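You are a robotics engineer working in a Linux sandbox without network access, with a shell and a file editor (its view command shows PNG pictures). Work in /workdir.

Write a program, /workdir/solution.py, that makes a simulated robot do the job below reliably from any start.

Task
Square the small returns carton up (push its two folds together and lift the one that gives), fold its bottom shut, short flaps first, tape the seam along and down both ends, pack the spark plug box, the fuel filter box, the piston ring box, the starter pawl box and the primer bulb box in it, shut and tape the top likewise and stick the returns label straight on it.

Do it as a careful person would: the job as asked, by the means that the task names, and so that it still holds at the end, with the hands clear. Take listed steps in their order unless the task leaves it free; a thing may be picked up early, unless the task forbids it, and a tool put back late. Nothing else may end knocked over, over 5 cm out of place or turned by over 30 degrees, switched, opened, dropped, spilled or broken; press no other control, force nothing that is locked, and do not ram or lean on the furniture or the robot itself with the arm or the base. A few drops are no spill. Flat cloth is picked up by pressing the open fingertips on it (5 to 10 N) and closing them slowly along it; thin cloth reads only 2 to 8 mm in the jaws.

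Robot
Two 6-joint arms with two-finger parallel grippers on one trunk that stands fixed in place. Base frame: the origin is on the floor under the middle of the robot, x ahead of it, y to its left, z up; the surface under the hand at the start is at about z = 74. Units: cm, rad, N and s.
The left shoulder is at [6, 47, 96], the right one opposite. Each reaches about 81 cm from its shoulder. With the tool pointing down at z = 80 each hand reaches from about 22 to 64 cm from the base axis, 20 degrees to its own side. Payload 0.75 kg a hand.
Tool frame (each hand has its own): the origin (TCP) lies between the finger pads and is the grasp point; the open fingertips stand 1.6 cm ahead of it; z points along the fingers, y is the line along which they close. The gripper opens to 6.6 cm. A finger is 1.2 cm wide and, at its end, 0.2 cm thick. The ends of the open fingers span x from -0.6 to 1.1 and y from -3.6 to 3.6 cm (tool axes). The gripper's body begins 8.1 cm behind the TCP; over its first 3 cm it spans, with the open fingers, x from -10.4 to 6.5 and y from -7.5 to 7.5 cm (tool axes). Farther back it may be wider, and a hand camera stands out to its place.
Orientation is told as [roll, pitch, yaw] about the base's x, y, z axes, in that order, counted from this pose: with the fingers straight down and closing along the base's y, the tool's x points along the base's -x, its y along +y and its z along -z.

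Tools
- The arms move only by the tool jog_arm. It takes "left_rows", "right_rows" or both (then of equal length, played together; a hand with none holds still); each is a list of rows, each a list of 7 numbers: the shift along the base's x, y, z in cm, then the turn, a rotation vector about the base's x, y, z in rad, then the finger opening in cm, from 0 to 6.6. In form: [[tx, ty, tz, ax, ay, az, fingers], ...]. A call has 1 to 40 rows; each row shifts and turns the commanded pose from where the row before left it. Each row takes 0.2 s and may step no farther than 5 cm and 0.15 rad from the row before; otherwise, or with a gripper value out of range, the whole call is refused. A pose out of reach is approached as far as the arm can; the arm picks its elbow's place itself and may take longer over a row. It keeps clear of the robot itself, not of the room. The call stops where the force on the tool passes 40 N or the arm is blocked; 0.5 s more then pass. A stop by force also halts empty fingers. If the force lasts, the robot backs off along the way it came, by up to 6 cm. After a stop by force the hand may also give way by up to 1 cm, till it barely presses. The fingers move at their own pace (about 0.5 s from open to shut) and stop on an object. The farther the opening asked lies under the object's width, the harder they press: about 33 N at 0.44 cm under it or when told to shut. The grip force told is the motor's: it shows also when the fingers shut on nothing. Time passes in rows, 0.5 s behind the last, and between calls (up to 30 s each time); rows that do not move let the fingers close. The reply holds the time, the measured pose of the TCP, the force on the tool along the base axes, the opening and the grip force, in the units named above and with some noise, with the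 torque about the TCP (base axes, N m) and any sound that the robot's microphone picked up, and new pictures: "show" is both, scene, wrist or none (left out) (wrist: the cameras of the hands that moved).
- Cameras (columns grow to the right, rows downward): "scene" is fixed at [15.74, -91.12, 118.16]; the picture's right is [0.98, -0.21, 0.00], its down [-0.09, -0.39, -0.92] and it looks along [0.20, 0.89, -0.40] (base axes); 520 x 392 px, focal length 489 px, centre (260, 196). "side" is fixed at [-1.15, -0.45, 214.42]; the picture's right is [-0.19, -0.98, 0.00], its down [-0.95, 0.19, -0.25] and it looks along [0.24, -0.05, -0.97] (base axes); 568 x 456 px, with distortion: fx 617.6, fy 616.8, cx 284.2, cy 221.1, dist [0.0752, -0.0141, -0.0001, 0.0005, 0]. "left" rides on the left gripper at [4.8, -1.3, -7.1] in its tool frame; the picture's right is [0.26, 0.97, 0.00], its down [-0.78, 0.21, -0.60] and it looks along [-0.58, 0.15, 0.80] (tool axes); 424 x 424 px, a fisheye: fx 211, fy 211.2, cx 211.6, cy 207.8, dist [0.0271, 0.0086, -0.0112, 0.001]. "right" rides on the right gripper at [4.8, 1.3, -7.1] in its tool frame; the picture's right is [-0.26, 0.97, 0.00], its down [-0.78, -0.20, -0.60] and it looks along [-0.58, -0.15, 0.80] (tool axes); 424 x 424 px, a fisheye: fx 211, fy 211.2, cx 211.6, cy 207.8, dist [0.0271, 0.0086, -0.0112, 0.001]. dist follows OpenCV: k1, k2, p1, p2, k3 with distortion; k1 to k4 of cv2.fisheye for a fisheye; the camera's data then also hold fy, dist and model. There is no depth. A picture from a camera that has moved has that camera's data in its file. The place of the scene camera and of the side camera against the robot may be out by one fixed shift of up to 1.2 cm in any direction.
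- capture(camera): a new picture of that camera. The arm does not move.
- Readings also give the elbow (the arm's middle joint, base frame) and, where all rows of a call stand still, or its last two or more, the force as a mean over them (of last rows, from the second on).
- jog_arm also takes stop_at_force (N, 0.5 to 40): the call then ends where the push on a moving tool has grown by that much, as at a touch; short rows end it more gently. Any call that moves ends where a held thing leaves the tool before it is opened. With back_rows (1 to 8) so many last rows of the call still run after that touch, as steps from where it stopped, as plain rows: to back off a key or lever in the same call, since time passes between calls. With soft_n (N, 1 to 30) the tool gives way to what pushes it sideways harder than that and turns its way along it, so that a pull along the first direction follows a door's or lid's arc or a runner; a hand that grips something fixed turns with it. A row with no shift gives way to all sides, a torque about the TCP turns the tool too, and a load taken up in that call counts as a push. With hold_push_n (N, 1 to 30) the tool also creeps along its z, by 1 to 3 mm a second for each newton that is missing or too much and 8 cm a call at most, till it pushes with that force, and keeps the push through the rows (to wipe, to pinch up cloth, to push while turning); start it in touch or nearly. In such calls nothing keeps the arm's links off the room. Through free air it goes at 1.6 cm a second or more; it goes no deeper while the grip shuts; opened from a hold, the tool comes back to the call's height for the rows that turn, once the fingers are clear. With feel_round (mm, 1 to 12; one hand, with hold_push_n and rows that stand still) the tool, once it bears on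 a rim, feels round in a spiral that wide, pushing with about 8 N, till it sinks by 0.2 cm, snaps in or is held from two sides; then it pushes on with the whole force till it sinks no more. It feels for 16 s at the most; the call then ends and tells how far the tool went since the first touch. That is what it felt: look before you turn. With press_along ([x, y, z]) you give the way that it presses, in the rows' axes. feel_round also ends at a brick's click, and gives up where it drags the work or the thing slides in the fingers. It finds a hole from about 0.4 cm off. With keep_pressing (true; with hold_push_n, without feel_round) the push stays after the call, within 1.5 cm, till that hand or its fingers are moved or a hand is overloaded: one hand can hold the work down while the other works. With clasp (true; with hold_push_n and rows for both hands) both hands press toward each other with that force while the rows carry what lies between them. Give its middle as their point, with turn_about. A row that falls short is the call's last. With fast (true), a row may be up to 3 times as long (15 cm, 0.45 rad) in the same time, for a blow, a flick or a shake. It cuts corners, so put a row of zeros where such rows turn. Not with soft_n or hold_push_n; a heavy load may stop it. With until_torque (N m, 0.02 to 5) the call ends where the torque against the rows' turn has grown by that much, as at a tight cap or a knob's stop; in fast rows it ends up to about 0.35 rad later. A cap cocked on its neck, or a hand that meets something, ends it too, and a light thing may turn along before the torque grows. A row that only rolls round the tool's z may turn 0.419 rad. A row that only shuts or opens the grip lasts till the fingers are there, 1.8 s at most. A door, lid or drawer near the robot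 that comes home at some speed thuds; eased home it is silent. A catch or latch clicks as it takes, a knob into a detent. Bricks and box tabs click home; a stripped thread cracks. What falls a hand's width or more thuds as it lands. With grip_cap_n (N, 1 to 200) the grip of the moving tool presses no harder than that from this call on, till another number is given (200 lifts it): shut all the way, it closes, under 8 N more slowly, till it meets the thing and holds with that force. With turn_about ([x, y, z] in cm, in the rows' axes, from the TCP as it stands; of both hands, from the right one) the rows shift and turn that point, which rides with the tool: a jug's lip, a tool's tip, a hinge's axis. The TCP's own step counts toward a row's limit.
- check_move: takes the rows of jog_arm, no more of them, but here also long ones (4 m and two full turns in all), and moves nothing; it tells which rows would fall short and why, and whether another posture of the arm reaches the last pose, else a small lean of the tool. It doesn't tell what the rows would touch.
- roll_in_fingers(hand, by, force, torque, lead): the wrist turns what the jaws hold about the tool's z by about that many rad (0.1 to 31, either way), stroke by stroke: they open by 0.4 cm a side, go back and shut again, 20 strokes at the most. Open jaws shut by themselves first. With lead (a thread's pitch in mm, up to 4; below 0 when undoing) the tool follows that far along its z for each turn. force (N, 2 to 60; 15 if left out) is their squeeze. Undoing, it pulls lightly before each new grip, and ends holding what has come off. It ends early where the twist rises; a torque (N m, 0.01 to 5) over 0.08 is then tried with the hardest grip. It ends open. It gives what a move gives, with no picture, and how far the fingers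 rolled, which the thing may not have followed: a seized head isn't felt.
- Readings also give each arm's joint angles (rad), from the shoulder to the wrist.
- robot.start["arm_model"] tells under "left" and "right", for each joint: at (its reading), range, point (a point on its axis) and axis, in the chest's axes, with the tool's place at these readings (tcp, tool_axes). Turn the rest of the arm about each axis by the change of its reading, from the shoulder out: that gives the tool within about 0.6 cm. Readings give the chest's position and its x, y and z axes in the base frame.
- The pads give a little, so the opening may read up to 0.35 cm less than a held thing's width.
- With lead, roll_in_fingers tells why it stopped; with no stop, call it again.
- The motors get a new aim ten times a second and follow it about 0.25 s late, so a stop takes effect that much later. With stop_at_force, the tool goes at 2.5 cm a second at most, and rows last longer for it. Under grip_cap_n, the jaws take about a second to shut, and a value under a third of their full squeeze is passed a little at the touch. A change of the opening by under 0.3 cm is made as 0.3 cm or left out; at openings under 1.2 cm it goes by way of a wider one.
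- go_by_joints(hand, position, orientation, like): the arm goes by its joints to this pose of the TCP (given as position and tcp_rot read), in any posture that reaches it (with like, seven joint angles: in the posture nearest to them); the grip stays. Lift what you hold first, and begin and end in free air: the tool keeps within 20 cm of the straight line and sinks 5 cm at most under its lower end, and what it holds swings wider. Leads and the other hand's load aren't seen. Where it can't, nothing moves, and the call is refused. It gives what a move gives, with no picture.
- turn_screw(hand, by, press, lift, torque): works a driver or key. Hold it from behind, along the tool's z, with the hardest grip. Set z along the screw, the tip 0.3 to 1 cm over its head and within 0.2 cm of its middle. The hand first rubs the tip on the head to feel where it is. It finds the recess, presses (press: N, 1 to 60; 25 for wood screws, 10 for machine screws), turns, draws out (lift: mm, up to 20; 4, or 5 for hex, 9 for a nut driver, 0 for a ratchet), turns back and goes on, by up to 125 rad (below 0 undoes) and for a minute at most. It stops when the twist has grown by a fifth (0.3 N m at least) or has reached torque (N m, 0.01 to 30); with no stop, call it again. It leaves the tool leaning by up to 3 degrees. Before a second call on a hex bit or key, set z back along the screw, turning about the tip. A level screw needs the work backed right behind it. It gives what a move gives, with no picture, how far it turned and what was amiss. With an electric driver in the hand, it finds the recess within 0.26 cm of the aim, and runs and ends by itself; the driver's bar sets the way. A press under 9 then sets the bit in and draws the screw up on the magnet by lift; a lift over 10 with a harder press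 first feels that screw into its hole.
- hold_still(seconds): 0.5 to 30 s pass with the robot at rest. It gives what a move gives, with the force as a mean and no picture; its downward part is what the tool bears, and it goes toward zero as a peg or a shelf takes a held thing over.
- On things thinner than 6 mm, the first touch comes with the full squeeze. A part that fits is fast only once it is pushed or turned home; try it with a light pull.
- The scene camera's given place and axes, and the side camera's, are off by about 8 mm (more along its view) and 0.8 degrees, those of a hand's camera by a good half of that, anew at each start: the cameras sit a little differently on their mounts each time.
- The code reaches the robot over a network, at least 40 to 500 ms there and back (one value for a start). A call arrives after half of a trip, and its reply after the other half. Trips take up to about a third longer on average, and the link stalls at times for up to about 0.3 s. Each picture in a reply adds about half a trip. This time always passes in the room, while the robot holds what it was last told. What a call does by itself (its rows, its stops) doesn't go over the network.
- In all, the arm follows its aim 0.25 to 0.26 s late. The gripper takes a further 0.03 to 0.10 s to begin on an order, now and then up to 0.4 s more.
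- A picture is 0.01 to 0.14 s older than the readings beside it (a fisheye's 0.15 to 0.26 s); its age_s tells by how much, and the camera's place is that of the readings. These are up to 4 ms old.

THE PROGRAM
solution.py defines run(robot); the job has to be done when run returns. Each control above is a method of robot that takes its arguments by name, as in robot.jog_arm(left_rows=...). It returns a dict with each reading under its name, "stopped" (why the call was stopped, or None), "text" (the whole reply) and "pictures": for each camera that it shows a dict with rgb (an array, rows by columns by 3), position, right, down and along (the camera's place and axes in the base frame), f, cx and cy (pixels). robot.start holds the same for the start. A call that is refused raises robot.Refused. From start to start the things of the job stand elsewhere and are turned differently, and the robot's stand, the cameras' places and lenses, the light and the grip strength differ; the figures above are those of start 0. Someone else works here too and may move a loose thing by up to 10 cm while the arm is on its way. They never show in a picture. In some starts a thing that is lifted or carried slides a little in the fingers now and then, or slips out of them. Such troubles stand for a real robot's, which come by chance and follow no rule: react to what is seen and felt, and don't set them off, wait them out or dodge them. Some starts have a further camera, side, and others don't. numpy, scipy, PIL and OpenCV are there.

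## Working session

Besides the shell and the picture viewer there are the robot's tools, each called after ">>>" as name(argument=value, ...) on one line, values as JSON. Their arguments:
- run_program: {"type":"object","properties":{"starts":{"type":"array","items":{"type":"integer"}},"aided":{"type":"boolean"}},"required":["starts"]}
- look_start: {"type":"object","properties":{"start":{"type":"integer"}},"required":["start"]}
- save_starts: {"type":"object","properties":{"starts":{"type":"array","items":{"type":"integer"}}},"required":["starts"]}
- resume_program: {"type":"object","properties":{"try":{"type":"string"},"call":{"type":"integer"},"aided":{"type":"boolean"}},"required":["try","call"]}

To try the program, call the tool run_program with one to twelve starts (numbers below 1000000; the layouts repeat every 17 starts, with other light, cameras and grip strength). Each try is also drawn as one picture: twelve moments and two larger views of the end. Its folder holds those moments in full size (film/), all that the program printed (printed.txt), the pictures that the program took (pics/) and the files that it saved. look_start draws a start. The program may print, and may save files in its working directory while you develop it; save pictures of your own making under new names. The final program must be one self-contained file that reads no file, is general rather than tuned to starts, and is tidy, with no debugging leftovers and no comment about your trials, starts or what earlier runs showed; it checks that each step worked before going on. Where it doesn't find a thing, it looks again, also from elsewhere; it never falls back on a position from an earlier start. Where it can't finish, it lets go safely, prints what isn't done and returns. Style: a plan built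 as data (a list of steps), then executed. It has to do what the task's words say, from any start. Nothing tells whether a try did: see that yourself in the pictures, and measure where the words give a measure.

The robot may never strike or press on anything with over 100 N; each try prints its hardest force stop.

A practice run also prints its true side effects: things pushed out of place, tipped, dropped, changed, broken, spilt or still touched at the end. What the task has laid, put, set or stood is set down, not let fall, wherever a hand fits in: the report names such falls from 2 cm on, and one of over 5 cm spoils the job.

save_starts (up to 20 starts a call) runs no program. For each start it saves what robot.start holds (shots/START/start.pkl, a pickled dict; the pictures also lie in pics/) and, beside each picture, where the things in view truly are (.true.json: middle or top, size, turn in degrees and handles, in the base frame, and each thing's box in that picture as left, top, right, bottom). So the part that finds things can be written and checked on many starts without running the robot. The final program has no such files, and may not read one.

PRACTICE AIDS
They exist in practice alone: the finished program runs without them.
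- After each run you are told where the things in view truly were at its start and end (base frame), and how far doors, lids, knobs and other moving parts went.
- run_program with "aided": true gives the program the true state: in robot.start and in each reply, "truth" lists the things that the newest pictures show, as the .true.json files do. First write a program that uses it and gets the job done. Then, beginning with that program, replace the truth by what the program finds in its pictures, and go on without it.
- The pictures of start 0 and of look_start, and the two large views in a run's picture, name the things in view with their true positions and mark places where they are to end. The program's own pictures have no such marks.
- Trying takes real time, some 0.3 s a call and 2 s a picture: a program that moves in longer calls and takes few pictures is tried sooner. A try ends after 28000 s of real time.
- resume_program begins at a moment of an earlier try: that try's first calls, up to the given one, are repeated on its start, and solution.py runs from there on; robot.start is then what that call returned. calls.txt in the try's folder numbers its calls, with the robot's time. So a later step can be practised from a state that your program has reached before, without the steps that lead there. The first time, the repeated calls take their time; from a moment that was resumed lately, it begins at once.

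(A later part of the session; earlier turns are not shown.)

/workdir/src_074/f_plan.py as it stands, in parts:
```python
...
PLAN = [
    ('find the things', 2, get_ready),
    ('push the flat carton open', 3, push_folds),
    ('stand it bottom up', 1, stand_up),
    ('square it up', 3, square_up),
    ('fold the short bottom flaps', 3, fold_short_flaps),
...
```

>>> run_program(starts=[112,113,117], aided=true)

```text
start 112: the program ran to its end; ended at 1672 s after 829 calls; force stops 0; side effects: none; picture: runs/076_start112/film.png
truly, at the start (base frame, cm): spark plug box middle [37.8, 34.9, 75.3], turned 106.0 degrees; small returns carton inside top [42.1, 8.0, 82.0], turned -108.0 degrees; fuel filter box middle [31.4, 31.0, 75.7], turned -97.0 degrees; piston ring box middle [34.5, -25.6, 75.0], turned -96.0 degrees; starter pawl box middle [45.4, -49.0, 75.2], turned -117.0 degrees; primer bulb box middle [51.5, -24.9, 75.6], turned -64.0 degrees; returns label middle [47.6, 37.8, 81.5], turned -115.0 degrees; small returns carton back bottom flap middle [33.2, -4.9, 75.3], turned to 0.0 degrees (shut 90.0, open 0.0); small returns carton right bottom flap middle [32.4, -8.3, 74.6], turned to -0.0 degrees (shut 90.0, open 0.0); small returns carton back wall middle [41.6, -7.7, 75.3], turned to 178.0 degrees (shut 90.0, open 0.0); small returns carton right wall middle [40.5, -11.0, 74.6], turned to 2.0 degrees (shut 90.0, open 0.0); small returns carton right top flap middle [48.6, -13.7, 74.6], turned to -0.0 degrees (shut 90.0, open 0.0); small returns carton back top flap middle [50.0, -10.5, 75.3], turned to 0.0 degrees (shut 90.0, open 0.0); small returns carton left bottom flap middle [39.4, 12.6, 75.0], turned to 0.0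 degrees (shut 90.0, open 0.0); small returns carton front bottom flap middle [37.9, 9.4, 74.4], turned to 0.0 degrees (shut 90.0, open 0.0); small returns carton left wall middle [47.4, 9.9, 75.0], turned to 2.0 degrees (shut 90.0, open 0.0)
truly, at the end (base frame, cm): small returns carton middle [48.4, 7.6, 79.4], turned -56.0 degrees; small returns carton inside top [42.0, 3.3, 75.0], turned -56.0 degrees; fuel filter box middle [43.3, 7.3, 76.5], turned 36.0 degrees; piston ring box middle [35.5, 5.8, 75.9], turned -55.0 degrees; starter pawl box middle [42.3, -4.2, 76.1], turned -145.0 degrees; primer bulb box middle [38.1, 0.2, 76.1], turned 125.0 degrees; returns label middle [39.2, 1.9, 84.7], turned -147.0 degrees; small returns carton left top flap middle [38.2, 9.3, 83.9], turned to 92.8 degrees (shut 90.0, open 0.0); small returns carton back top flap middle [39.1, 0.6, 84.5], turned to 90.4 degrees (shut 90.0, open 0.0); small returns carton left wall middle [35.9, 12.3, 79.4], turned to 87.6 degrees (shut 90.0, open 0.0); small returns carton right top flap middle [46.1, -3.2, 84.0], turned to 92.2 degrees (shut 90.0, open 0.0); small returns carton back wall middle [35.9, -1.5, 79.4], turned to 92.4 degrees (shut 90.0, open 0.0); small returns carton front top flap middle [45.2, 5.4, 84.5], turned to 90.3 degrees (shut 90.0, open 0.0); small returns carton right wall middle [48.3, -6.3, 79.4], turned to 87.6 degrees (shut 90.0, open 0.0); small returns carton left bottom flap middle [38.2, 9.3, 74.7], turned to 89.7 degrees (shut 90.0, open 0.0); small returns carton back bottom flap middle [39.1, 0.6, 74.4], turned to 90.0 degrees (shut 90.0, open 0.0)
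truly, parts that move: small returns carton back bottom flap turns from 90 (shut) to 0 (open) degrees: 0 at the start, -1.5 to 90.4 on the way, 90 at the end; small returns carton right bottom flap turns from 90 (shut) to 0 (open) degrees: -0 at the start, -0 to 153.1 on the way, 89.7 at the end; small returns carton back wall turns from 90 (shut) to 0 (open) degrees: 178 at the start, 48.6 to 178 on the way, 92.4 at the end; small returns carton right wall turns from 90 (shut) to 0 (open) degrees: 2 at the start, 2 to 131.4 on the way, 87.6 at the end; small returns carton right top flap turns from 90 (shut) to 0 (open) degrees: -0 at the start, -0 to 152.3 on the way, 92.2 at the end; small returns carton back top flap turns from 90 (shut) to 0 (open) degrees: 0 at the start, -52.3 to 90.4 on the way, 90.4 at the end; small returns carton left bottom flap turns from 90 (shut) to 0 (open) degrees: 0 at the start, 0 to 153.6 on the way, 89.7 at the end; small returns carton front bottom flap turns from 90 (shut) to 0 (open) degrees: 0 at the start, -1.4 to 90.4 on the way, 90 at the end
ready[mat [48.  1.]] open[THING MISSEEN flat carton [ 0.3 -0.3 -0. ]] stand[a73] square[a96] short1[/86/93; /93/93] long1[/53/50] tape1[.########|###......; gun slid [0.6 0.1 1.2]; ok|####.....; ok|ok] spread[/-24/-23] short2[/58/1; MISSEEN [ 0.2 -0. ] yaw0 ang-0 flap-5 s0.53; /57/8; /57/54; MISSEEN [0.1 0. ] yaw0 ang-1 flap-4 s0.52; /93/89; /93/93] long2[/53/53; MISSEEN [0.2 0. ] yaw0 ang-1 flap13 s0.53] tape2[gun slid [-0.   0.1  1.5]; ok|####....#; ok|ok] END label3 #829 t1672

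start 113: the program ran to its end; ended at 1553 s after 785 calls; force stops 0; side effects: none; picture: runs/076_start113/film.png
truly, at the start (base frame, cm): small returns carton middle [41.8, 5.5, 74.4], turned -70.0 degrees; spark plug box middle [37.8, 33.6, 75.3], turned 152.0 degrees; small returns carton inside top [37.6, 4.0, 82.0], turned -70.0 degrees; fuel filter box middle [48.3, 31.3, 75.7], turned 54.0 degrees; piston ring box middle [34.4, -22.8, 75.1], turned 41.0 degrees; starter pawl box middle [36.2, -46.4, 75.2], turned -115.0 degrees; primer bulb box middle [46.8, -27.2, 75.6], turned -101.0 degrees; returns label middle [58.9, 33.6, 81.5], turned -72.0 degrees; small returns carton back bottom flap middle [38.6, -11.6, 75.3], turned to 0.0 degrees (shut 90.0, open 0.0); small returns carton back wall middle [46.9, -8.6, 75.3], turned to 178.0 degrees (shut 90.0, open 0.0); small returns carton front bottom flap middle [33.5, 2.5, 74.4], turned to 0.0 degrees (shut 90.0, open 0.0); small returns carton left wall middle [40.6, 8.8, 75.0], turned to 2.0 degrees (shut 90.0, open 0.0); small returns carton left bottom flap middle [32.6, 5.9, 75.0], turned to 0.0 degrees (shut 90.0, open 0.0); small returns carton left top flap middle [48.6, 11.7, 75.0], turned to 0.0 degrees (shut 90.0, open 0.0); small returns carton front top flap middle [50.2, 8.5, 74.4], turned to 0.0 degrees (shut 90.0, open 0.0); small returns carton back top flap middle [55.3, -5.6, 75.3], turned to 0.0 degrees (shut 90.0, open 0.0)
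truly, at the end (base frame, cm): small returns carton middle [48.5, 6.7, 79.4], turned -58.0 degrees; spark plug box middle [45.2, 3.4, 75.8], turned 32.0 degrees; small returns carton inside top [42.0, 2.7, 75.0], turned -58.0 degrees; fuel filter box middle [43.5, 6.9, 76.5], turned 34.0 degrees; piston ring box middle [35.7, 5.2, 75.9], turned -57.0 degrees; starter pawl box middle [42.4, -4.7, 76.1], turned -148.0 degrees; primer bulb box middle [37.7, 0.1, 76.1], turned 121.0 degrees; returns label middle [39.2, 0.9, 84.7], turned -147.0 degrees; small returns carton left top flap middle [38.3, 8.7, 84.1], turned to 90.3 degrees (shut 90.0, open 0.0); small returns carton back top flap middle [39.0, 0.1, 84.5], turned to 90.3 degrees (shut 90.0, open 0.0); small returns carton left wall middle [36.2, 11.9, 79.4], turned to 87.8 degrees (shut 90.0, open 0.0); small returns carton right top flap middle [45.9, -3.9, 84.1], turned to 90.1 degrees (shut 90.0, open 0.0); small returns carton back wall middle [35.8, -1.9, 79.4], turned to 92.2 degrees (shut 90.0, open 0.0); small returns carton front top flap middle [45.3, 4.7, 84.5], turned to 90.2 degrees (shut 90.0, open 0.0); small returns carton right wall middle [48.0, -7.1, 79.4], turned to 87.8 degrees (shut 90.0, open 0.0); small returns carton left bottom flap middle [38.3, 8.7, 74.7], turned to 89.7 degrees (shut 90.0, open 0.0)
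truly, parts that move: small returns carton back bottom flap turns from 90 (shut) to 0 (open) degrees: 0 at the start, -1.5 to 90.4 on the way, 90 at the end; small returns carton back wall turns from 90 (shut) to 0 (open) degrees: 178 at the start, 46.8 to 178 on the way, 92.2 at the end; small returns carton front bottom flap turns from 90 (shut) to 0 (open) degrees: 0 at the start, -1.4 to 90.4 on the way, 90 at the end; small returns carton left wall turns from 90 (shut) to 0 (open) degrees: 2 at the start, 2 to 133.2 on the way, 87.8 at the end; small returns carton left bottom flap turns from 90 (shut) to 0 (open) degrees: 0 at the start, 0 to 139.7 on the way, 89.7 at the end; small returns carton left top flap turns from 90 (shut) to 0 (open) degrees: 0 at the start, 0 to 149.1 on the way, 90.3 at the end; small returns carton front top flap turns from 90 (shut) to 0 (open) degrees: 0 at the start, -47.2 to 90.4 on the way, 90.2 at the end; small returns carton back top flap turns from 90 (shut) to 0 (open) degrees: 0 at the start, -53.9 to 90.4 on the way, 90.3 at the end
Trying to tape the bottom seam: stopped in row 37 (right hand): the held thing left the tool; the commanded pose is now the measured one.
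Trying to tape the top seam: stopped in row 28 (right hand): the held thing left the tool; the commanded pose is now the measured one.
ready[mat [47.  1.]] stand[a72] square[a97] short1[/85/92; MISSEEN [ 0.1 -0.2] yaw-0 ang1 flap21 s0.44] long1[/51/50] tape1[GUN MISSEEN [ 0.4 -0.3  0.5] s0.46; #167 stopped in row 37 (right hand): the held thing left the tool ; 62,-28,-2,77,0,-0; ok|###......; ok|ok] spread[/-25/-19] primer[moved primer [ 0.3  4.6 -2.8]] short2[/54/1; /54/48; /90/90] long2[/52/50] tape2[GUN MISSEEN [ 0.4 -0.4 -0.1] s0.40; ok|####....#; #610 stopped in row 28 (right hand): the held thing left the tool ; 68,-24,-61,77,-1,-0; 62,-30,10,77,-0,-0; #.....###|ok; ok|ok] END label3 #785 t1553

start 117: the program ran to its end; ended at 2310 s after 1114 calls; force stops 0; side effects: none; picture: runs/076_start117/film.png
truly, at the start (base frame, cm): small returns carton middle [39.5, 6.8, 74.4], turned -87.0 degrees; spark plug box middle [35.6, 29.5, 75.3], turned -11.0 degrees; small returns carton inside top [35.0, 6.6, 82.0], turned -87.0 degrees; fuel filter box middle [27.2, 41.0, 75.7], turned -29.0 degrees; piston ring box middle [25.7, -23.2, 75.0], turned 99.0 degrees; starter pawl box middle [23.0, -44.9, 75.2], turned -164.0 degrees; primer bulb box middle [23.2, -36.0, 75.6], turned 152.0 degrees; returns label middle [51.1, 33.6, 81.5], turned -88.0 degrees; small returns carton left wall middle [39.3, 10.3, 75.0], turned to 2.0 degrees (shut 90.0, open 0.0); small returns carton back bottom flap middle [31.3, -8.6, 75.3], turned to 0.0 degrees (shut 90.0, open 0.0); small returns carton left bottom flap middle [30.8, 9.9, 75.0], turned to 0.0 degrees (shut 90.0, open 0.0); small returns carton back wall middle [40.2, -8.2, 75.3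], turned to 178.0 degrees (shut 90.0, open 0.0); small returns carton left top flap middle [47.8, 10.7, 75.0], turned to 0.0 degrees (shut 90.0, open 0.0); small returns carton front bottom flap middle [30.6, 6.4, 74.4], turned to 0.0 degrees (shut 90.0, open 0.0); small returns carton front top flap middle [48.3, 7.2, 74.4], turned to 0.0 degrees (shut 90.0, open 0.0); label feeder middle [53.7, 33.7, 77.7], turned -88.0 degrees
truly, at the end (base frame, cm): small returns carton middle [42.5, 6.9, 79.4], turned -57.0 degrees; spark plug box middle [39.4, 2.5, 75.8], turned -150.0 degrees; small returns carton inside top [36.1, 2.7, 75.0], turned -57.0 degrees; fuel filter box middle [37.2, 6.6, 76.5], turned -144.0 degrees; piston ring box middle [29.5, 5.2, 75.9], turned 124.0 degrees; starter pawl box middle [36.8, -4.6, 76.1], turned -147.0 degrees; primer bulb box middle [32.0, -0.1, 76.1], turned -147.0 degrees; returns label middle [51.1, 33.6, 81.5], turned -88.0 degrees; small returns carton left top flap middle [32.4, 8.7, 83.9], turned to 93.2 degrees (shut 90.0, open 0.0); small returns carton back top flap middle [33.2, 0.0, 84.5], turned to 90.2 degrees (shut 90.0, open 0.0); small returns carton left wall middle [30.1, 11.8, 79.4], turned to 87.4 degrees (shut 90.0, open 0.0); small returns carton right top flap middle [40.2, -3.8, 84.0], turned to 91.3 degrees (shut 90.0, open 0.0); small returns carton front top flap middle [39.3, 4.8, 84.5], turned to 90.3 degrees (shut 90.0, open 0.0); small returns carton back wall middle [30.0, -2.1, 79.4], turned to 92.6 degrees (shut 90.0, open 0.0); small returns carton right wall middle [42.4, -7.0, 79.4], turned to 87.4 degrees (shut 90.0, open 0.0); small returns carton left bottom flap middle [32.4, 8.7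, 74.7], turned to 89.7 degrees (shut 90.0, open 0.0)
truly, parts that move: small returns carton left wall turns from 90 (shut) to 0 (open) degrees: 2 at the start, 2 to 133.7 on the way, 87.4 at the end; small returns carton back bottom flap turns from 90 (shut) to 0 (open) degrees: 0 at the start, -1.5 to 90.4 on the way, 90 at the end; small returns carton left bottom flap turns from 90 (shut) to 0 (open) degrees: 0 at the start, 0 to 153.5 on the way, 89.7 at the end; small returns carton back wall turns from 90 (shut) to 0 (open) degrees: 178 at the start, 46.3 to 178 on the way, 92.6 at the end; small returns carton left top flap turns from 90 (shut) to 0 (open) degrees: 0 at the start, 0 to 153.8 on the way, 93.2 at the end; small returns carton front bottom flap turns from 90 (shut) to 0 (open) degrees: 0 at the start, -1.4 to 90.4 on the way, 90 at the end; small returns carton front top flap turns from 90 (shut) to 0 (open) degrees: 0 at the start, -46.8 to 90.4 on the way, 90.3 at the end; small returns carton back top flap turns from 90 (shut) to 0 (open) degrees: 0 at the start, -51.5 to 90.4 on the way, 90.2 at the end
Trying to tape the bottom seam: the tape gun has twisted in the fingers.
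Trying to pack the primer bulb box: the primer bulb box does not lie still.
Trying to pack the primer bulb box: the primer bulb box does not lie still.
Trying to tape the top seam: stopped in row 19 (right hand): the held thing left the tool; the commanded pose is now the measured one.
Trying to tape the top seam: stopped in row 10 (right hand): the held thing left the tool; the commanded pose is now the measured one.
Trying to bring the tape gun back: the fallen gun is not to be seen.
Trying to bring the tape gun back: the fallen gun is not to be seen.
Trying to bring the tape gun back: the fallen gun is not to be seen.
Trying to tape the top seam: the tape gun is not at its place.
Trying to bring the tape gun back: the fallen gun is not to be seen.
Trying to bring the tape gun back: the fallen gun is not to be seen.
Trying to bring the tape gun back: the fallen gun is not to be seen.
Trying to tape the top seam: the tape gun is not at its place.
Trying to bring the tape gun back: the fallen gun is not to be seen.
Trying to bring the tape gun back: the fallen gun is not to be seen.
Trying to bring the tape gun back: the fallen gun is not to be seen.
Trying to tape the top seam: the tape gun is not at its place.
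ready[mat [37.  1.]] open[THING MISSEEN flat carton [-0.3 -0.3 -0.5]] stand[a72] square[a98] short1[/87/92; /93/93] long1[/46/50] tape1[ok|####.....; #.....###|ok; ok|ok] spread[/-24/-21] primer[moved primer [  0.1   0.2 181.6]; moved primer [0.1 0.1 1.3]; moved primer [   0.1    0.1 -178.5]; moved primer [  0.1   0.1 181.6]; moved primer [0.  0.  1.1]; moved primer [0.  0.1 1.3]; moved primer [0.1 0.1 1.1]; moved primer [0.1 0.1 0.4]; moved primer [0.1 0.1 1.4]; moved primer [0.  0.1 1.2]; moved primer [0.  0.1 1.2]; moved primer [0.  0.1 1.8]] short2[/56/2; /56/57; /92/94] long2[/51/51] 
GAVE UP tape2 #1112: #708 stopped in row 19 (right hand): the held thing left the tool ; 52,-28,-2,77,0,-0; #780 stopped in row 10 (right hand): the held thing left the tool ; 51,-37,122,77,4,-179; 51,-38,-12,80,-46,90X; 51,-38,-12,80,-46,90X; 51,-38,-12,80,-46,90X; ok|####....#; 51,-38,-12,80,-46,90X; 51,-38,-12,80,-46,90X; 51,-38,-12,80,-46,90X; #.....###|ok; 51,-38,-12,80,-46,90X; 51,-38,-12,80,-46,90X; 51,-38,-12,80,-46,90X; #....####|ok END tape2 #1114 t2310
```

```bash
cd /workdir
grep -n "gun\|GUN\|REST\|ROLL" src/c_carton.py src/d1_camera.py src/d2_fit.py | cut -c1-200 | head -60
```

```text
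src/c_carton.py:82:# The tape gun's axes: toward its nose, toward the side where the tape runs, and up as it lies on the table.
src/c_carton.py:83:ROLLER, ROLLER_RADIUS, GUN_HALF = vec(14.2, -5.1, 0), 1.15, 2.9
src/c_carton.py:84:GUN_GRASP, GUN_WIDTH, GUN_MASS = vec(-6.0, -1.7, -1.9), 2.2, 0.45
src/c_carton.py:85:HANDLE, ROLL, ROLL_RADIUS = vec(-8.74, -1.77, 0.05), vec(3.65, 0.95, 0.15), 5.42
src/d2_fit.py:128:def is_gun(tone):
src/d2_fit.py:150:def gun_parts(p, G):
src/d2_fit.py:151:    return {'handle': Solid(p + G @ HANDLE, G, (12.75, 2.0, 3.1)), 'roll': Drum(p + G @ ROLL, G, (2 * ROLL_RADIUS, 2 * ROLL_RADIUS, 4.77)),
src/d2_fit.py:152:            'hub': Drum(p + G @ (ROLL + 2.41 * EZ), G, (7.58, 7.58, 0.2)), 'roller': Drum(p + G @ ROLLER, G, (2.34, 2.34, 5.0))}
src/d2_fit.py:160:    """The gun's pose for x: its roll's place, its turn, its roll's height, how far its nose points up and how far it is rolled about its length."""
src/d2_fit.py:162:    return vec(x[0], x[1], x[3]) - G @ ROLL, G
src/d2_fit.py:166:    """That x for a gun that rests on the table at a place, rolled so far: flat, overturned or on an edge."""
src/d2_fit.py:195:    """How the gun looks in any pose on the table. It is searched for by its red handle."""
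src/d2_fit.py:202:        return {**gun_parts(p, G), 'plate': Blade(p + G @ vec(5.05, -1.45, -2.75), G, (17.9, 7.7, 0.3))}
src/d2_fit.py:205:        return fit(views, self.shape, x, doubt * vec(0.8, 0.8, 4, 0.5, 4, 8), is_gun, ['handle', 'roll', 'hub', 'roller'], (1, 0.5, 0.25, 0.1))
src/d2_fit.py:215:                x[:2] = middle + (fallen(x)[1] @ (ROLL - HANDLE))[:2]
src/d2_fit.py:224:         'tape gun': Kind(lambda x: gun_parts(*lying(x, TABLE + GUN_HALF)), is_gun, TABLE + 4.5, range(-60, 81, 10)),
src/d2_fit.py:225:         'fallen gun': FallenGun(),
src/d2_fit.py:252:def find_held_gun(views, pose, held, around):
src/d2_fit.py:253:    """How the gun lies in the hand at this pose, near how it is thought to, and the share of its edges that are seen."""
src/d2_fit.py:261:        return {**gun_parts(pose[0] + pose[1] @ roller - G @ ROLLER, G), **around}
src/d2_fit.py:268:    x, support, _ = best_fit(views, model, starts, (0.4, 0.12, 0.35, 1.5, 3, 1.2), is_gun, 0.33, list(gun_parts(*held)), (1, 0.5, 0.25, 0.1))
```

```bash
cd /workdir && python mont.py 076_117 1.0 2 'film/1[01]*' && grep -n "== \|fallen" runs/076_start117/log.txt | tail -30 | cut -c1-220
```

```text
(400, 1280, 3)
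43:== ready: call 32 t68
76:== open: call 56 t104
88:== stand: call 64 t124
103:== square: call 75 t180
131:== short1: call 96 t276
148:== swing1: call 108 t297
165:== long1: call 121 t346
506:== tape1: call 360 t764
539:== over: call 385 t818
555:== swing2: call 396 t835
570:== spread: call 407 t858
599:== spark: call 425 t889
631:== fuel: call 446 t931
665:== piston: call 469 t970
699:== starter: call 492 t1011
972:== primer: call 650 t1260
1013:== short2: call 680 t1353
1028:== long2: call 691 t1402
1191:   THING fallen gun [ 51.3 -37.4 121.7  77.1   3.6 179.1] -> [ 51.2 -37.3 121.8  76.9   1.6 178.2] error [-0.2  0.1  0.2  0.1 -2.3 -2.8]
1225:   RAISED #830 ('the fallen gun is not to be seen',) find:1190 < find:2561 < recover_gun:1879 < execute:2278 < tape_seam:1986 < new:2509
1260:   RAISED #857 ('the fallen gun is not to be seen',) find:1190 < find:2561 < recover_gun:1879 < execute:2278 < tape_seam:1986 < new:2509
1295:   RAISED #884 ('the fallen gun is not to be seen',) find:1190 < find:2561 < recover_gun:1879 < execute:2278 < tape_seam:1986 < new:2509
1383:   RAISED #949 ('the fallen gun is not to be seen',) find:1190 < find:2561 < recover_gun:1879 < execute:2278 < tape_seam:1986 < new:2509
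1418:   RAISED #976 ('the fallen gun is not to be seen',) find:1190 < find:2561 < recover_gun:1879 < execute:2278 < tape_seam:1986 < new:2509
1453:   RAISED #1003 ('the fallen gun is not to be seen',) find:1190 < find:2561 < recover_gun:1879 < execute:2278 < tape_seam:1986 < new:2509
1516:   RAISED #1049 ('the fallen gun is not to be seen',) find:1190 < find:2561 < recover_gun:1879 < execute:2278 < tape_seam:1986 < new:2509
1551:   RAISED #1076 ('the fallen gun is not to be seen',) find:1190 < find:2561 < recover_gun:1879 < execute:2278 < tape_seam:1986 < new:2509
1586:   RAISED #1103 ('the fallen gun is not to be seen',) find:1190 < find:2561 < recover_gun:1879 < execute:2278 < tape_seam:1986 < new:2509
```

View /workdir/view/a.png

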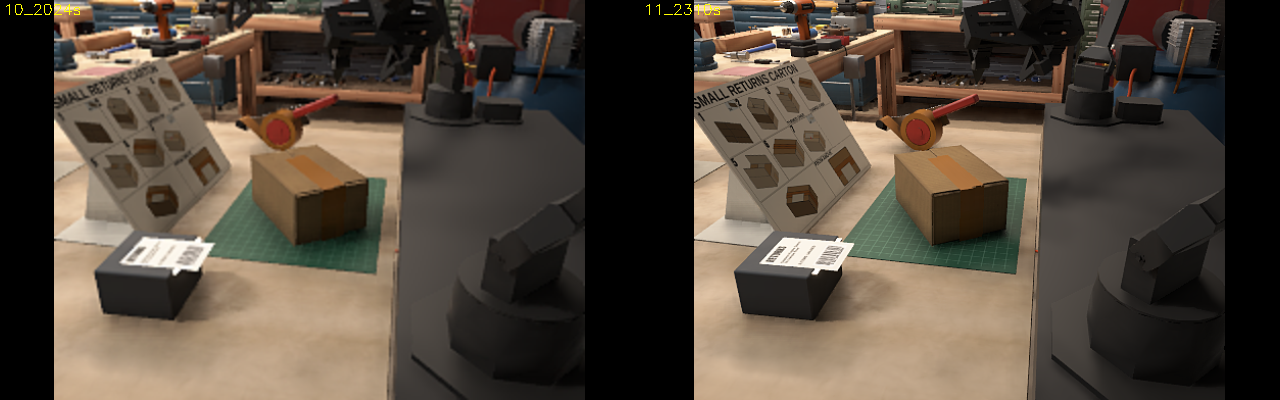

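```bash
cd /workdir && sed -n 60,250p src/d2_fit.py; sed -n 1185,1200p runs/076_start117/log.txt | cut -c1-200
```

```text
    return x, float(support(best[:1])[0]), len(J)


def search(views, colour, shape, height, low, high, turns, count=4, skip=()):
    """The likeliest places and turns, between two corners of the table, of a patch of this colour whose shape is that of these solids."""
    cell = 0.4
    grid = np.stack(np.meshgrid(np.arange(low[0], high[0], cell), np.arange(low[1], high[1], cell), [height], indexing='ij'), -1)[:, :, 0]
    weights = [sample(view.clear, view.project(grid)) / ((grid - view.p) ** 2).sum(-1) ** 2 for view in views]
    plan = sum(w * colour(sample(view.tone, view.project(grid))) for view, w in zip(views, weights)) / (sum(weights) + 1e-12)
    for solid in skip:
        plan *= solid.distance(grid * vec(1, 1, 0) + solid.p[2] * EZ) > 1
    steps = cell * np.arange(-1, 1.001, 1 / int((max(np.abs(solid.corners()).max() for solid in shape) + 4) / cell))
    steps = steps / (steps[1] - steps[0]) * cell
    stencil = np.stack(np.meshgrid(steps, steps, [0], indexing='ij'), -1)[:, :, 0]
    scores = []
    for turn in turns:
        away = np.min([solid.distance(stencil @ rot(EZ, turn) + solid.p[2] * EZ) for solid in shape], axis=0)
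        inside, round_it = away < 0, (away > 0.6) & (away < 2.5)
        scores.append(cv2.filter2D(plan, -1, inside / inside.sum() - 1.3 * round_it / round_it.sum(), borderType=cv2.BORDER_CONSTANT))
    scores, places = np.array(scores), []
    for _ in range(count):
        k, i, j = np.unravel_index(scores.argmax(), scores.shape)
        places.append((vec(*grid[i, j, :2], turns[k]), scores[k, i, j]))
        scores[:, np.linalg.norm(grid - grid[i, j], axis=-1) < 4] = -1
    return places


def best_fit(views, model, starts, spread, colour, enough, watched=None, rounds=ROUNDS):
    """Fits from one start after the other, till enough of the marks find an edge."""
    best = None, -1, 0
    for x in starts:
        best = max(best, fit(views, model, x, spread, colour, watched, rounds), key=lambda result: result[1])
        if best[1] > enough:
            break
    return best


# ---------------------------------------------------------------- what the things look like

def is_white(tone):
    light, red, yellow = shades(tone)
    return ramp(red + yellow, 0.24, 0.14) * ramp(red + yellow, -0.2, -0.1) * ramp(light, 4.6, 5.0)


def is_card(tone):
    _, red, yellow = shades(tone)
    return ramp(yellow, 0.2, 0.28) * ramp(red, 0.05, 0.13)


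def is_red(tone):
    _, red, yellow = shades(tone)
    return ramp(red - yellow, 0.15, 0.4)


def is_green(tone):
    _, red, yellow = shades(tone)
    return ramp(yellow - red, 0.15, 0.35) * ramp(red, 0.05, -0.05)


def is_blue(tone):
    return ramp(shades(tone)[2], -0.03, -0.15)


def is_yellow(tone):
    _, red, yellow = shades(tone)
    return ramp(yellow - red, 0.2, 0.4) * ramp(red, 0, 0.08)


def is_gun(tone):
    return np.maximum(is_red(tone), is_card(tone))


def flat_carton(x):
    n = heading(x[2] + 90)
    return Carton(vec(x[0], x[1], MAT + 0.61), np.column_stack([n, EZ, np.cross(n, EZ)]), 2)


def placed(c, x):
    """The carton moved on the table to x: its middle, its turn and, where given, the angle between its walls."""
    moved = copy.copy(c)
    moved.p, moved.R, moved.angle = vec(x[0], x[1], c.p[2]), rot(EZ, x[2]) @ c.R, x[3] if len(x) > 3 else c.angle
    return moved


def folded(c, flap, angle):
    moved = copy.copy(c)
    moved.flaps = {**c.flaps, flap: angle}
    return moved


def gun_parts(p, G):
    return {'handle': Solid(p + G @ HANDLE, G, (12.75, 2.0, 3.1)), 'roll': Drum(p + G @ ROLL, G, (2 * ROLL_RADIUS, 2 * ROLL_RADIUS, 4.77)),
            'hub': Drum(p + G @ (ROLL + 2.41 * EZ), G, (7.58, 7.58, 0.2)), 'roller': Drum(p + G @ ROLLER, G, (2.34, 2.34, 5.0))}


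def lying(x, height):
    return vec(x[0], x[1], height), rot(EZ, x[2])


def fallen(x):
    """The gun's pose for x: its roll's place, its turn, its roll's height, how far its nose points up and how far it is rolled about its length."""
    G = rot(EZ, x[2]) @ rot(EY, -x[4]) @ rot(EX, x[5])
    return vec(x[0], x[1], x[3]) - G @ ROLL, G


def at_rest(place, roll):
    """That x for a gun that rests on the table at a place, rolled so far: flat, overturned or on an edge."""
    height, pitch = (np.interp(roll, (0, 90, 180, 270), values, period=360) for values in ((3.05, 5.9, 2.6, 5.42), (0, 6.8, 0, 20.6)))
    return vec(*place[:3], TABLE + height, pitch, roll)


class Kind:
    """How a thing looks as it lies at x (its place and turn): its solids, its colour, its top's height and the turns that it may have."""

    def __init__(self, shape, colour, height, turns, printed=False):
        self.shape, self.colour, self.height, self.turns = shape, colour, height, turns
        self.rim = (lambda tone: np.maximum(colour(tone), 0.7 * is_white(tone))) if printed else colour

    def refit(self, views, x, doubt=1.0):
        spread = vec(0.6, 0.6, min(9, 40 / max(solid.half.max() for solid in self.shape(x).values())))
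        return fit(views, self.shape, x, spread * doubt, self.rim)[:2]

    def find(self, views, low, high, skip):
        """Searches the table between two corners: the thing's place and turn, and the share of its edges that are seen."""
        solids = list(self.shape(np.zeros(3)).values())
        fits = [(*self.refit(views, vec(*x[:2], turn)), score) for x, score in search(views, self.colour, solids, self.height, low, high, self.turns, skip=skip)
                for turn in (x[2], *(turn for turn in self.turns if turn % 30 == 0)) if score > 0.1]
        return max(fits, key=lambda result: result[1] + result[2] / 2, default=(None, 0))[:2]


def box_kind(size, colour):
    return Kind(lambda x: {'box': Solid(*lying(x, TABLE + size[2] / 2), size)}, colour, TABLE + size[2] - 0.3, range(0, 180, 15), True)


class FallenGun:
    """How the gun looks in any pose on the table. It is searched for by its red handle."""

    colour = staticmethod(is_red)

    @staticmethod
    def shape(x):
        p, G = fallen(x)
        return {**gun_parts(p, G), 'plate': Blade(p + G @ vec(5.05, -1.45, -2.75), G, (17.9, 7.7, 0.3))}

    def fit(self, views, x, doubt=1.0):
        return fit(views, self.shape, x, doubt * vec(0.8, 0.8, 4, 0.5, 4, 8), is_gun, ['handle', 'roll', 'hub', 'roller'], (1, 0.5, 0.25, 0.1))

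    def refit(self, views, x, doubt=1.0):
        return self.fit(views, x, doubt)[:2]

    def find(self, views, low, high, skip):
        fits, bar = [], [Solid(np.zeros(3), np.eye(3), (12, 2.6, 3))]
        for (*middle, turn), score in search(views, is_red, bar, TABLE + 3, low, high, range(0, 180, 6), 3, skip):
            for more, roll in itertools.product((0, -15, 15, 180, 165, 195), range(0, 360, 30) if score > 0.25 else ()):
                x = at_rest((0, 0, turn + more), roll)
                x[:2] = middle + (fallen(x)[1] @ (ROLL - HANDLE))[:2]
                fits.append(self.fit(views, x))
        explained = lambda result: (result[1] - 0.15) * result[2]
        fits = [self.fit(views, x, 0.7) for x, _, _ in sorted(fits, key=explained)[-4:]]
        return max(fits, key=explained, default=(None, 0))[:2]


KINDS = {'flat carton': Kind(lambda x: {key: solid for key, solid in flat_carton(x).panels().items() if {key, key[0]} & {'back', 'left'}},
                             is_card, MAT + 1, range(-50, 51, 5)),
         'tape gun': Kind(lambda x: gun_parts(*lying(x, TABLE + GUN_HALF)), is_gun, TABLE + 4.5, range(-60, 81, 10)),
         'fallen gun': FallenGun(),
         'label': Kind(lambda x: {'label': Solid(*lying(x, FEEDER_TOP), (*LABEL, 0.02))}, is_white, FEEDER_TOP, range(-70, 71, 10)),
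         **{name: box_kind(size, colour) for (name, size), colour in zip(BOXES.items(), (is_yellow, is_green, is_red, is_blue, is_white))}}


def refit_carton(views, c, loose=2):
    x, support, _ = fit(views, lambda x: placed(c, x).panels(), vec(*c.p[:2], 0, c.angle), (1.2, 1.2, 7, loose), is_card, rounds=(0.15,))
    return placed(c, x), support


def find_carton(views, c, flaps, reach=0):
    """The standing carton within some cm of where it is thought to be, with the angles of these flaps, and the share of its edges that are seen."""
    loose = 8 if max(c.flaps.values()) < 45 else 2
    steady = [key for key in c.panels() if key not in flaps]
    shifts = sorted(itertools.product(range(-reach, reach + 1, 4), repeat=2), key=norm)
    changes = (0, 0), (-16, 0), (16, 0), (0, -2 * loose), (0, 2 * loose), (-35, 0), (35, 0)
    starts = [vec(*c.p[:2], 0, c.angle) + (*shift, *change) for change in changes for shift in shifts]
    x = best_fit(views, lambda x: placed(c, x).panels(), starts, (1.2, 1.2, 7, loose), is_card, 0.35, steady)[0]
    c = placed(c, x)
    for flap in flaps:
        angles = [c.flaps[flap] + d for d in range(-96, 13, 12) if -45 < c.flaps[flap] + d] + [0]
        tries = [fit(views, lambda x: folded(c, flap, x[0]).panels(), [angle], [5], is_card, [flap], (1, 0.3)) for angle in angles]
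        angle = max(tries, key=lambda result: (result[1] - 0.15) * result[2] - 0.1 * abs(result[0][0] - c.flaps[flap]))[0][0]
        c = folded(c, flap, angle)
    return refit_carton(views, c, loose)

#798 view right
   spot -> True 23.6s
   FALLEN [ 51.3 -37.4 121.7  77.1   3.6 179.1] true [  51.3  -37.3  121.6   76.8    3.9 -179. ] 24s {'name': 'red tape gun', 'centre': [52.5, -40.9, 76.7], 'size': [30.7, 12.5, 5.8], 'yaw': 122.0, 't
   grip handle (np.int64(27), 'of', 27, array([-6.1, -1.8,  1.2]), array([-0.1, -0. ,  1. ]), False) 0.9s
#799 t1611 jog r[ 54.  -47.1  83.5] e[0.1 0.1 0.2] r0 F[0 1 2] o6.59  
#800 view right
   THING fallen gun [ 51.3 -37.4 121.7  77.1   3.6 179.1] -> [ 51.2 -37.3 121.8  76.9   1.6 178.2] error [-0.2  0.1  0.2  0.1 -2.3 -2.8]
#801 t1613 jog r[ 53.7 -47.   78.9] e[-0.1 -0.1 -0. ] r0 F[2 1 3] o5.00  
#802 t1615 jog r[ 53.8 -47.1  75.5] e[-0.2 -0.2  0. ] r0 F[-3  0  3] o5.00  
#803 t1617 jog r[ 53.9 -47.2  75.3] e[-0.1 -0.2 -0.1] r0 F[-6  0  2] o2.18  
#804 t1625 jog r[ 41.  -34.7  75.5] e[-0.2 -0.4 -0. ] r1 F[-5 -3  3] o2.18  
#805 t1633 jog r[ 42.8 -36.6  82.2] e[-0.2  0.  -0.1] r1 F[-4  3  3] o2.18  
#806 t1634 jog r[ 42.9 -36.7  82.3] e[-0.1 -0.1 -0. ] r0 F[-4  1  4] o6.59  
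#807 t1636 jog r[ 44.2 -42.5  89. ] e[-0.2 -0.1 -0.4] r1 F[-1  1 -2] o6.59  
#808 t1641 jog r[ 44.1 -24.1 103.6] e[ 0.1 -0.1 -0.5] r0 F[ 2  0 -2] o6.59  
#809 view right
```

```bash
cd /workdir
cat dev/drop.py; for r in 074_start103 074_start109 076_start113 076_start117 071_start76 073_start97; do grep -h "RAISED.*left the tool" runs/$r/log.txt | sed 's/.*measured one..,)//' | cut -c1-150 | sed "s/^/$r /"; done; grep -n "def \|^[A-Z_]* *=" dev/aid.py | cut -c1-110 | tr '\n' ';'
```

```text
def drop_test(job):
    H, rng = job.hands, np.random.default_rng(int(abs(job.eyes.mat[0] * 1000)) % 1000 + SEED)
    for phase in list(rng.permutation(['rear', 'reared', 'aloft', 'show', 'wall', 'top', 'between']))[:DROPS]:
        take_gun(job); home = job.taken.place; roller = Roller(job); end = SEAM_END
        if phase in ('wall', 'top'): hold_seam(job)
        if phase == 'rear': H.move(right=[rearing(job, home, s) for s in np.linspace(1, rng.uniform(0.3, 0.8), 5)], step=1.5, turn=0.06)
        if phase in ('aloft', 'between', 'show', 'wall', 'top'):
            H['right'].load = GUN_MASS, job.held[0] * 0.45; H.move(right=gun_aloft(job, home), step=2, turn=0.06)
        if phase == 'between': H.move(right=between(H['right'].aim, roller.pose(-end - 5, 6, -15), 0.5), step=2.5, turn=0.08)
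        if phase in ('show', 'wall', 'top'): H.move(right=roller.pose(-end - 5, 6, -15), step=2, turn=0.06)
        if phase == 'wall': H.move(right=roller.pose(-end - 4, -2, -50), step=2, turn=0.06)
        if phase == 'top': H.move(right=roller.pose(rng.uniform(-10, 2), 3, -7), step=2, turn=0.06)
        log('-- DROP', phase, Log.calls); Log.notes.append('|| ' + phase)
        job.release(3.0); H.call('hold_still', seconds=1.5)
        for k in range(3):
            try:
                stand_back(job); recover_gun(job); job.park('right'); job.look(); turn_carton(job, SEAM); break
            except Failed as e: note('F', str(e)[:40])
        else: raise Failed('not recovered')
        log('-- RECOVERED', Log.calls)
PLAN[7] = ('drop', 1, drop_test)
SEED, DROPS = 0, 3
NOTE_LENGTH = 1200
074_start103    RAISED #530 ('stopped in row 14 (right hand): the held thing left the tool; the commanded pose is now the measured one',) play:431 < move:470 < tak
074_start109    RAISED #504 ('stopped in row 27 (right hand): the held thing left the tool; the commanded pose is now the measured one',) play:431 < move:470 < tak
076_start113    RAISED #169 ('stopped in row 37 (right hand): the held thing left the tool; the commanded pose is now the measured one',) play:431 < move:470 < ret
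076_start113    RAISED #612 ('stopped in row 28 (right hand): the held thing left the tool; the commanded pose is now the measured one',) play:431 < move:470 < tak
076_start117    RAISED #710 ('stopped in row 19 (right hand): the held thing left the tool; the commanded pose is now the measured one',) play:431 < move:470 < tak
076_start117    RAISED #782 ('stopped in row 10 (right hand): the held thing left the tool; the commanded pose is now the measured one',) play:431 < move:470 < set
071_start76    RAISED #153 ('stopped in row 4 (right hand): the held thing left the tool; the commanded pose is now the measured one',) play:431 < move:470 < roll
073_start97    RAISED #352 ('stopped in row 5 (left hand): the held thing left the tool; the commanded pose is now the measured one',) play:431 < move:470 < take_
073_start97    RAISED #697 ('stopped in row 9 (right hand): the held thing left the tool; the commanded pose is now the measured one',) play:431 < move:470 < retu
3:MOCK = False; NOTE_LENGTH = globals().get('NOTE_LENGTH', 450);6:def log(*a):;12:def note(*a):;14:def names(r): return {t['name'].replace('small returns ', ''): t for t in r.get('truth') or []};16:def call(self, name, **a):;34:def solve(self, hand, pose, near):;40:def swing(self, *a, **k):;46:def room(self, *a):;51:def views(self, *hands):;61:def seen():;65:def true_carton(c, T):;80:    def res(x):;91:def tell(c): return '%s az%.1f a%.1f tilt%.0f %s' % (c.p, azimuth(c.R[:, 0]), c.angle, math.degrees(math.ac;93:def find_carton(views, c, flaps, *a, **k):;103:def true_gun(T, prior):;107:    def res(x):;113:def find_held_gun(views, pose, held, around):;124:TRUE_NAME = {'tape gun': 'red tape gun', 'label': 'returns label'};125:def thing_error(name, x, T):;132:def still_there(self, name, *hands):;142:def redness(self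, *a):;149:def refit(self, *a):;154:def after_ready(job):;162:def go(self, *points, **k):;173:def key(r): return '%08.2f_%s' % (r['time'], '_'.join('%.0f' % v for v in (*r['left_position'], *r['right_;174:def pack(v):;181:def unpack(v):;188:def thaw(job, state):;194:SHORT_NAMES = 'ready open stand square short1 swing1 long1 tape1 over swing2 spread spark fuel piston star;196:def failed_init(self, *a):;199:def traced(cls, name, show=lambda r: r, loud=lambda r: False):;201:    def new(*a, **k):;209:def taped_halves(job):;213:def guarded(step):;214:    def new(*a):;219:def run(robot):;245:def best_grasp(job, name, *a):;249:def true_rest(T):;257:def gun_off(x, t): return vec(*(x - t)[:2], *wrap((x - t)[2:]));259:def find(self, name, views=()):;277:def gun_grip(job, poses, edge):;
```

```bash
cd /workdir && sed -n 699,722p runs/076_start117/log.txt | cut -c1-170; sed -n 1,40p dev/v9.py; sed -n 1,60p src/d2_fit.py
```

```text
== starter: call 492 t1011
   grasp Grasp(room=1.2, hand='right', turn=180, tilt=24, roll=0, onward=0.0, bent=False, wide=6.0) 0.8s
#493 t1016 jog r[ 27.2 -37.9  86. ] e[-0.   0.1  0.4] r1 F[0 0 1] o6.59  
#494 view right
   refit support 0.50
   THING primer bulb box [ 23.2 -36.  -26.6] -> [ 23.1 -36.2 -28.8] error [-0.1 -0.1 -0.8]
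#495 t1017 jog r[ 23.  -36.1  79.1] e[-0.   0.1 -0. ] r0 F[ 1 -1  1] o5.99  
#496 view right
   refit support 0.24
   spot -> False 0.4s
#497 t1023 jog l[35.8 34.8 99.8] e[-0.2 -0.2 -0.2] r1 F[-4  1 -2] o6.59 r[ 35.9 -35.2  99.9] e[-0.1 -0.2 -0.1] r0 F[ 1  1 -2] o6.59  
#498 view left
#499 view right
#500 t1025 jog l[49.8 33.  97.2] e[-0.2  0.   0.2] r0 F[-4  2 -1] o6.59 r[ 50.  -32.9  97.4] e[0.  0.1 0.4] r1 F[-6 -2 -1] o6.59  
#501 view left
#502 view right
   spot -> True 0.7s
   THING primer bulb box [ 23.1 -36.2 -28.8] -> [ 23.2 -36.  152.8] error [0.1 0.1 0.8]
  * moved primer [  0.1   0.2 181.6]
   grasp Grasp(room=1.2, hand='right', turn=0, tilt=24, roll=0, onward=0.0, bent=False, wide=6.0) 0.8s
#503 t1032 jog r[ 27.1 -38.   85.6] e[-0.1  0.  -0.1] r1 F[ 4  0 -1] o6.59  
#504 view right
   refit support 0.55
   THING primer bulb box [ 23.2 -36.  152.8] -> [ 23.1 -36.1 151.6] error [-0.  -0.  -0.4]
# the last left views of each 059 run, cropped on the carton
exec(open('/workdir/dev/vload.py').read())
def unpack(v):
    if isinstance(v, tuple) and v and isinstance(v[0], str) and v[0] == "@T": return v
    if isinstance(v, tuple) and len(v) == 3 and isinstance(v[0], str) and v[0] == '@':
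        o = object.__new__(globals()[v[1]]); o.__dict__.update({k: unpack(x) for k, x in v[2].items()}); return o
    if isinstance(v, dict): return {k: unpack(x) for k, x in v.items()}
    if isinstance(v, list): return [unpack(x) for x in v]
    return v
class Run:
    def __init__(s, run, start):
        s.d = '/workdir/runs/%03d_start%d' % (run, start); V, s.looks, s.shift = pickle.load(open(s.d + '/views.pkl', 'rb')); s.V = V
        s.files = {}
        fs = sorted(glob.glob(s.d + '/pics/*_left.png') + glob.glob(s.d + '/pics/*_right.png'))
        sums = {int(cv2.imread(f).sum()): f for f in fs}
        for n, v in V.items(): s.files[n] = sums.get(v['sum'])
    def view(s, n):
        v = s.V[n]; arms = unpack(v['arms']); h = v['hand']
        return View(arms[h], arms[HANDS[h == 'left']], {**v['picture'], 'rgb': cv2.imread(s.files[n])[..., ::-1]})
    def of(s, step): return [n for n, v in s.V.items() if v['step'] == step]
def strip(v, c, part, k=9, half=5):
    """rectified picture of the top (part 0) or an end wall (+1 near / -1 far), seam running left-right"""
    t = np.arange(-half * k, half * k)[:, None, None] / k
    if part == 0: s = np.arange(-12 * k, 12 * k)[None, :, None] / k; P = c.top + s * c.seam + t * c.across
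    else:
        h = np.arange(-1 * k, 8 * k)[None, :, None] / k; m, out, along, _ = [w for w in (c.wall('left'), c.wall('right')) if w[1] @ c.seam * part > 0][0]
        P = m + out * BOARD + (RIM - h) * EZ + t * along * np.sign(along @ c.across)
    im = np.exp(sample(v.tone, v.project(P))) - 10
    im = im * (150 / np.median(im[..., 0]))
    return np.uint8(np.clip(im, 0, 255))[..., ::-1]
def carton_looks(r, step): return [l for l in r.looks if l['kind'] == 'carton' and l['step'] == step]
# ---------------------------------------------------------------- fitting shapes to pictures

ROUNDS = 1, 0.35, 0.12  # a fit searches over these shares of its spread, one after the other


def seen_marks(view, parts, watched):
    """The marks on the watched parts' edges that this picture shows: a function from the parts to their points, and their directions."""
    marks = {k: parts[k].marks(view.p, 5 * norm(parts[k].p - view.p) / view.focal[0]) for k in watched}
    points = lambda parts: np.vstack([parts[k].p + local * parts[k].half @ parts[k].R.T for k, (local, _) in marks.items()])
    owner = np.repeat(np.arange(len(marks)), [len(local) for local, _ in marks.values()])
    at = points(parts)
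    seen = sample(view.clear, view.project(at)) > 0.9
    for k, part in parts.items():
        seen &= ~part.hides(view.p, at) | np.array([other == k for other in marks])[owner]
    along = np.vstack([way @ parts[k].R.T for k, (_, way) in marks.items()])
    return lambda parts: points(parts)[seen], along[seen], np.array([parts[k].p for k in marks])[owner[seen]]


def edges_across(view, pixels, normals, reach, colour):
    """For lines across the marks, from outside to inside in half pixels: how clearly an edge of a thing of this colour lies at each place."""
    at = pixels[:, None] + np.arange(-reach, reach + 0.1, 0.5)[:, None] * normals[:, None]
    along = normals[:, None, ::-1] * vec(-1, 1)
    sx, sy = (sum(sample(slope, at + t * along) for t in (-1.5, 0, 1.5)) / 3 for slope in view.slopes)
    nx, ny = normals.T[..., None, None].astype(np.float32)
    across, aside, tone = sx * nx + sy * ny, sy * nx - sx * ny, sample(view.tone, at)
    steep = np.linalg.norm(across, axis=-1)
    peak = (steep >= np.roll(steep, 1, 1)) & (steep > np.roll(steep, -1, 1))
    contrast = np.maximum(0, steep - 2 * np.linalg.norm(aside, axis=-1)) / np.exp(tone).mean(-1)
    found = peak * contrast / (contrast + 0.04) * (0.3 + 0.7 * np.roll(colour(tone), -5, 1)) * sample(view.clear, at)
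    found[:, :2] = found[:, -5:] = 0
    return found


def fit(views, model, x, spread, colour, watched=None, rounds=ROUNDS):
    """The values near x at which the edges of model(x), a dict of solids, lie best on edges in the pictures.
    Tells them, the share of the marks that find an edge, and how many marks there are."""
    rng, x, spread = np.random.default_rng(0), np.array(x, float), np.array(spread, float)
    for share in rounds:
        parts, nudged = model(x), [model(x + 0.01 * share * spread * d) for d in np.eye(len(x))]
        lines = []
        for view in views:
            points, along, middles = seen_marks(view, parts, watched or list(parts))
            pixels, normals = view.normals(points(parts), along)
            normals *= np.where(((view.project(middles) - pixels) * normals).sum(1) < 0, -1, 1)[:, None]
            lines.append((view, pixels, normals, np.column_stack([((view.project(points(other)) - pixels) * normals).sum(1) * 100 for other in nudged])))
        J = np.vstack([line[3] for line in lines])
        if len(J) < 8:
            return x, 0.0, len(J)
        travel = np.percentile(np.linalg.norm(J, axis=1), 85)
        reach, width = int(min(2.2 * travel, 34)) + 6, np.clip(travel / 6, 0.9, 2.5)
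        found = np.vstack([edges_across(*line[:3], reach, colour) for line in lines if len(line[1])])
        table = np.max([np.roll(found, k, 1) * math.exp(-0.5 * (k / 2 / width) ** 2) for k in range(-int(5 * width), int(5 * width) + 1)], axis=0)
        table[:, [0, -1]] = 0
        support = lambda tries: table[np.arange(len(J)), np.clip(np.rint(2 * (tries @ J.T + reach)).astype(int), 0, 4 * reach)].mean(1)
        tries = rng.normal(size=(12 * 4 ** min(len(x), 4), len(x)))
        for blur in (0.3, 0.2, 0.12, 0.07, 0.04, 0.02):
            best = tries[np.argsort(0.004 * (tries ** 2).sum(1) - support(tries))[:10]]
            tries = np.vstack([best, np.repeat(best, 5 * len(x), axis=0) + blur * rng.normal(size=(50 * len(x), len(x)))])
        x = x + best[0] * share * spread
    return x, float(support(best[:1])[0]), len(J)
```

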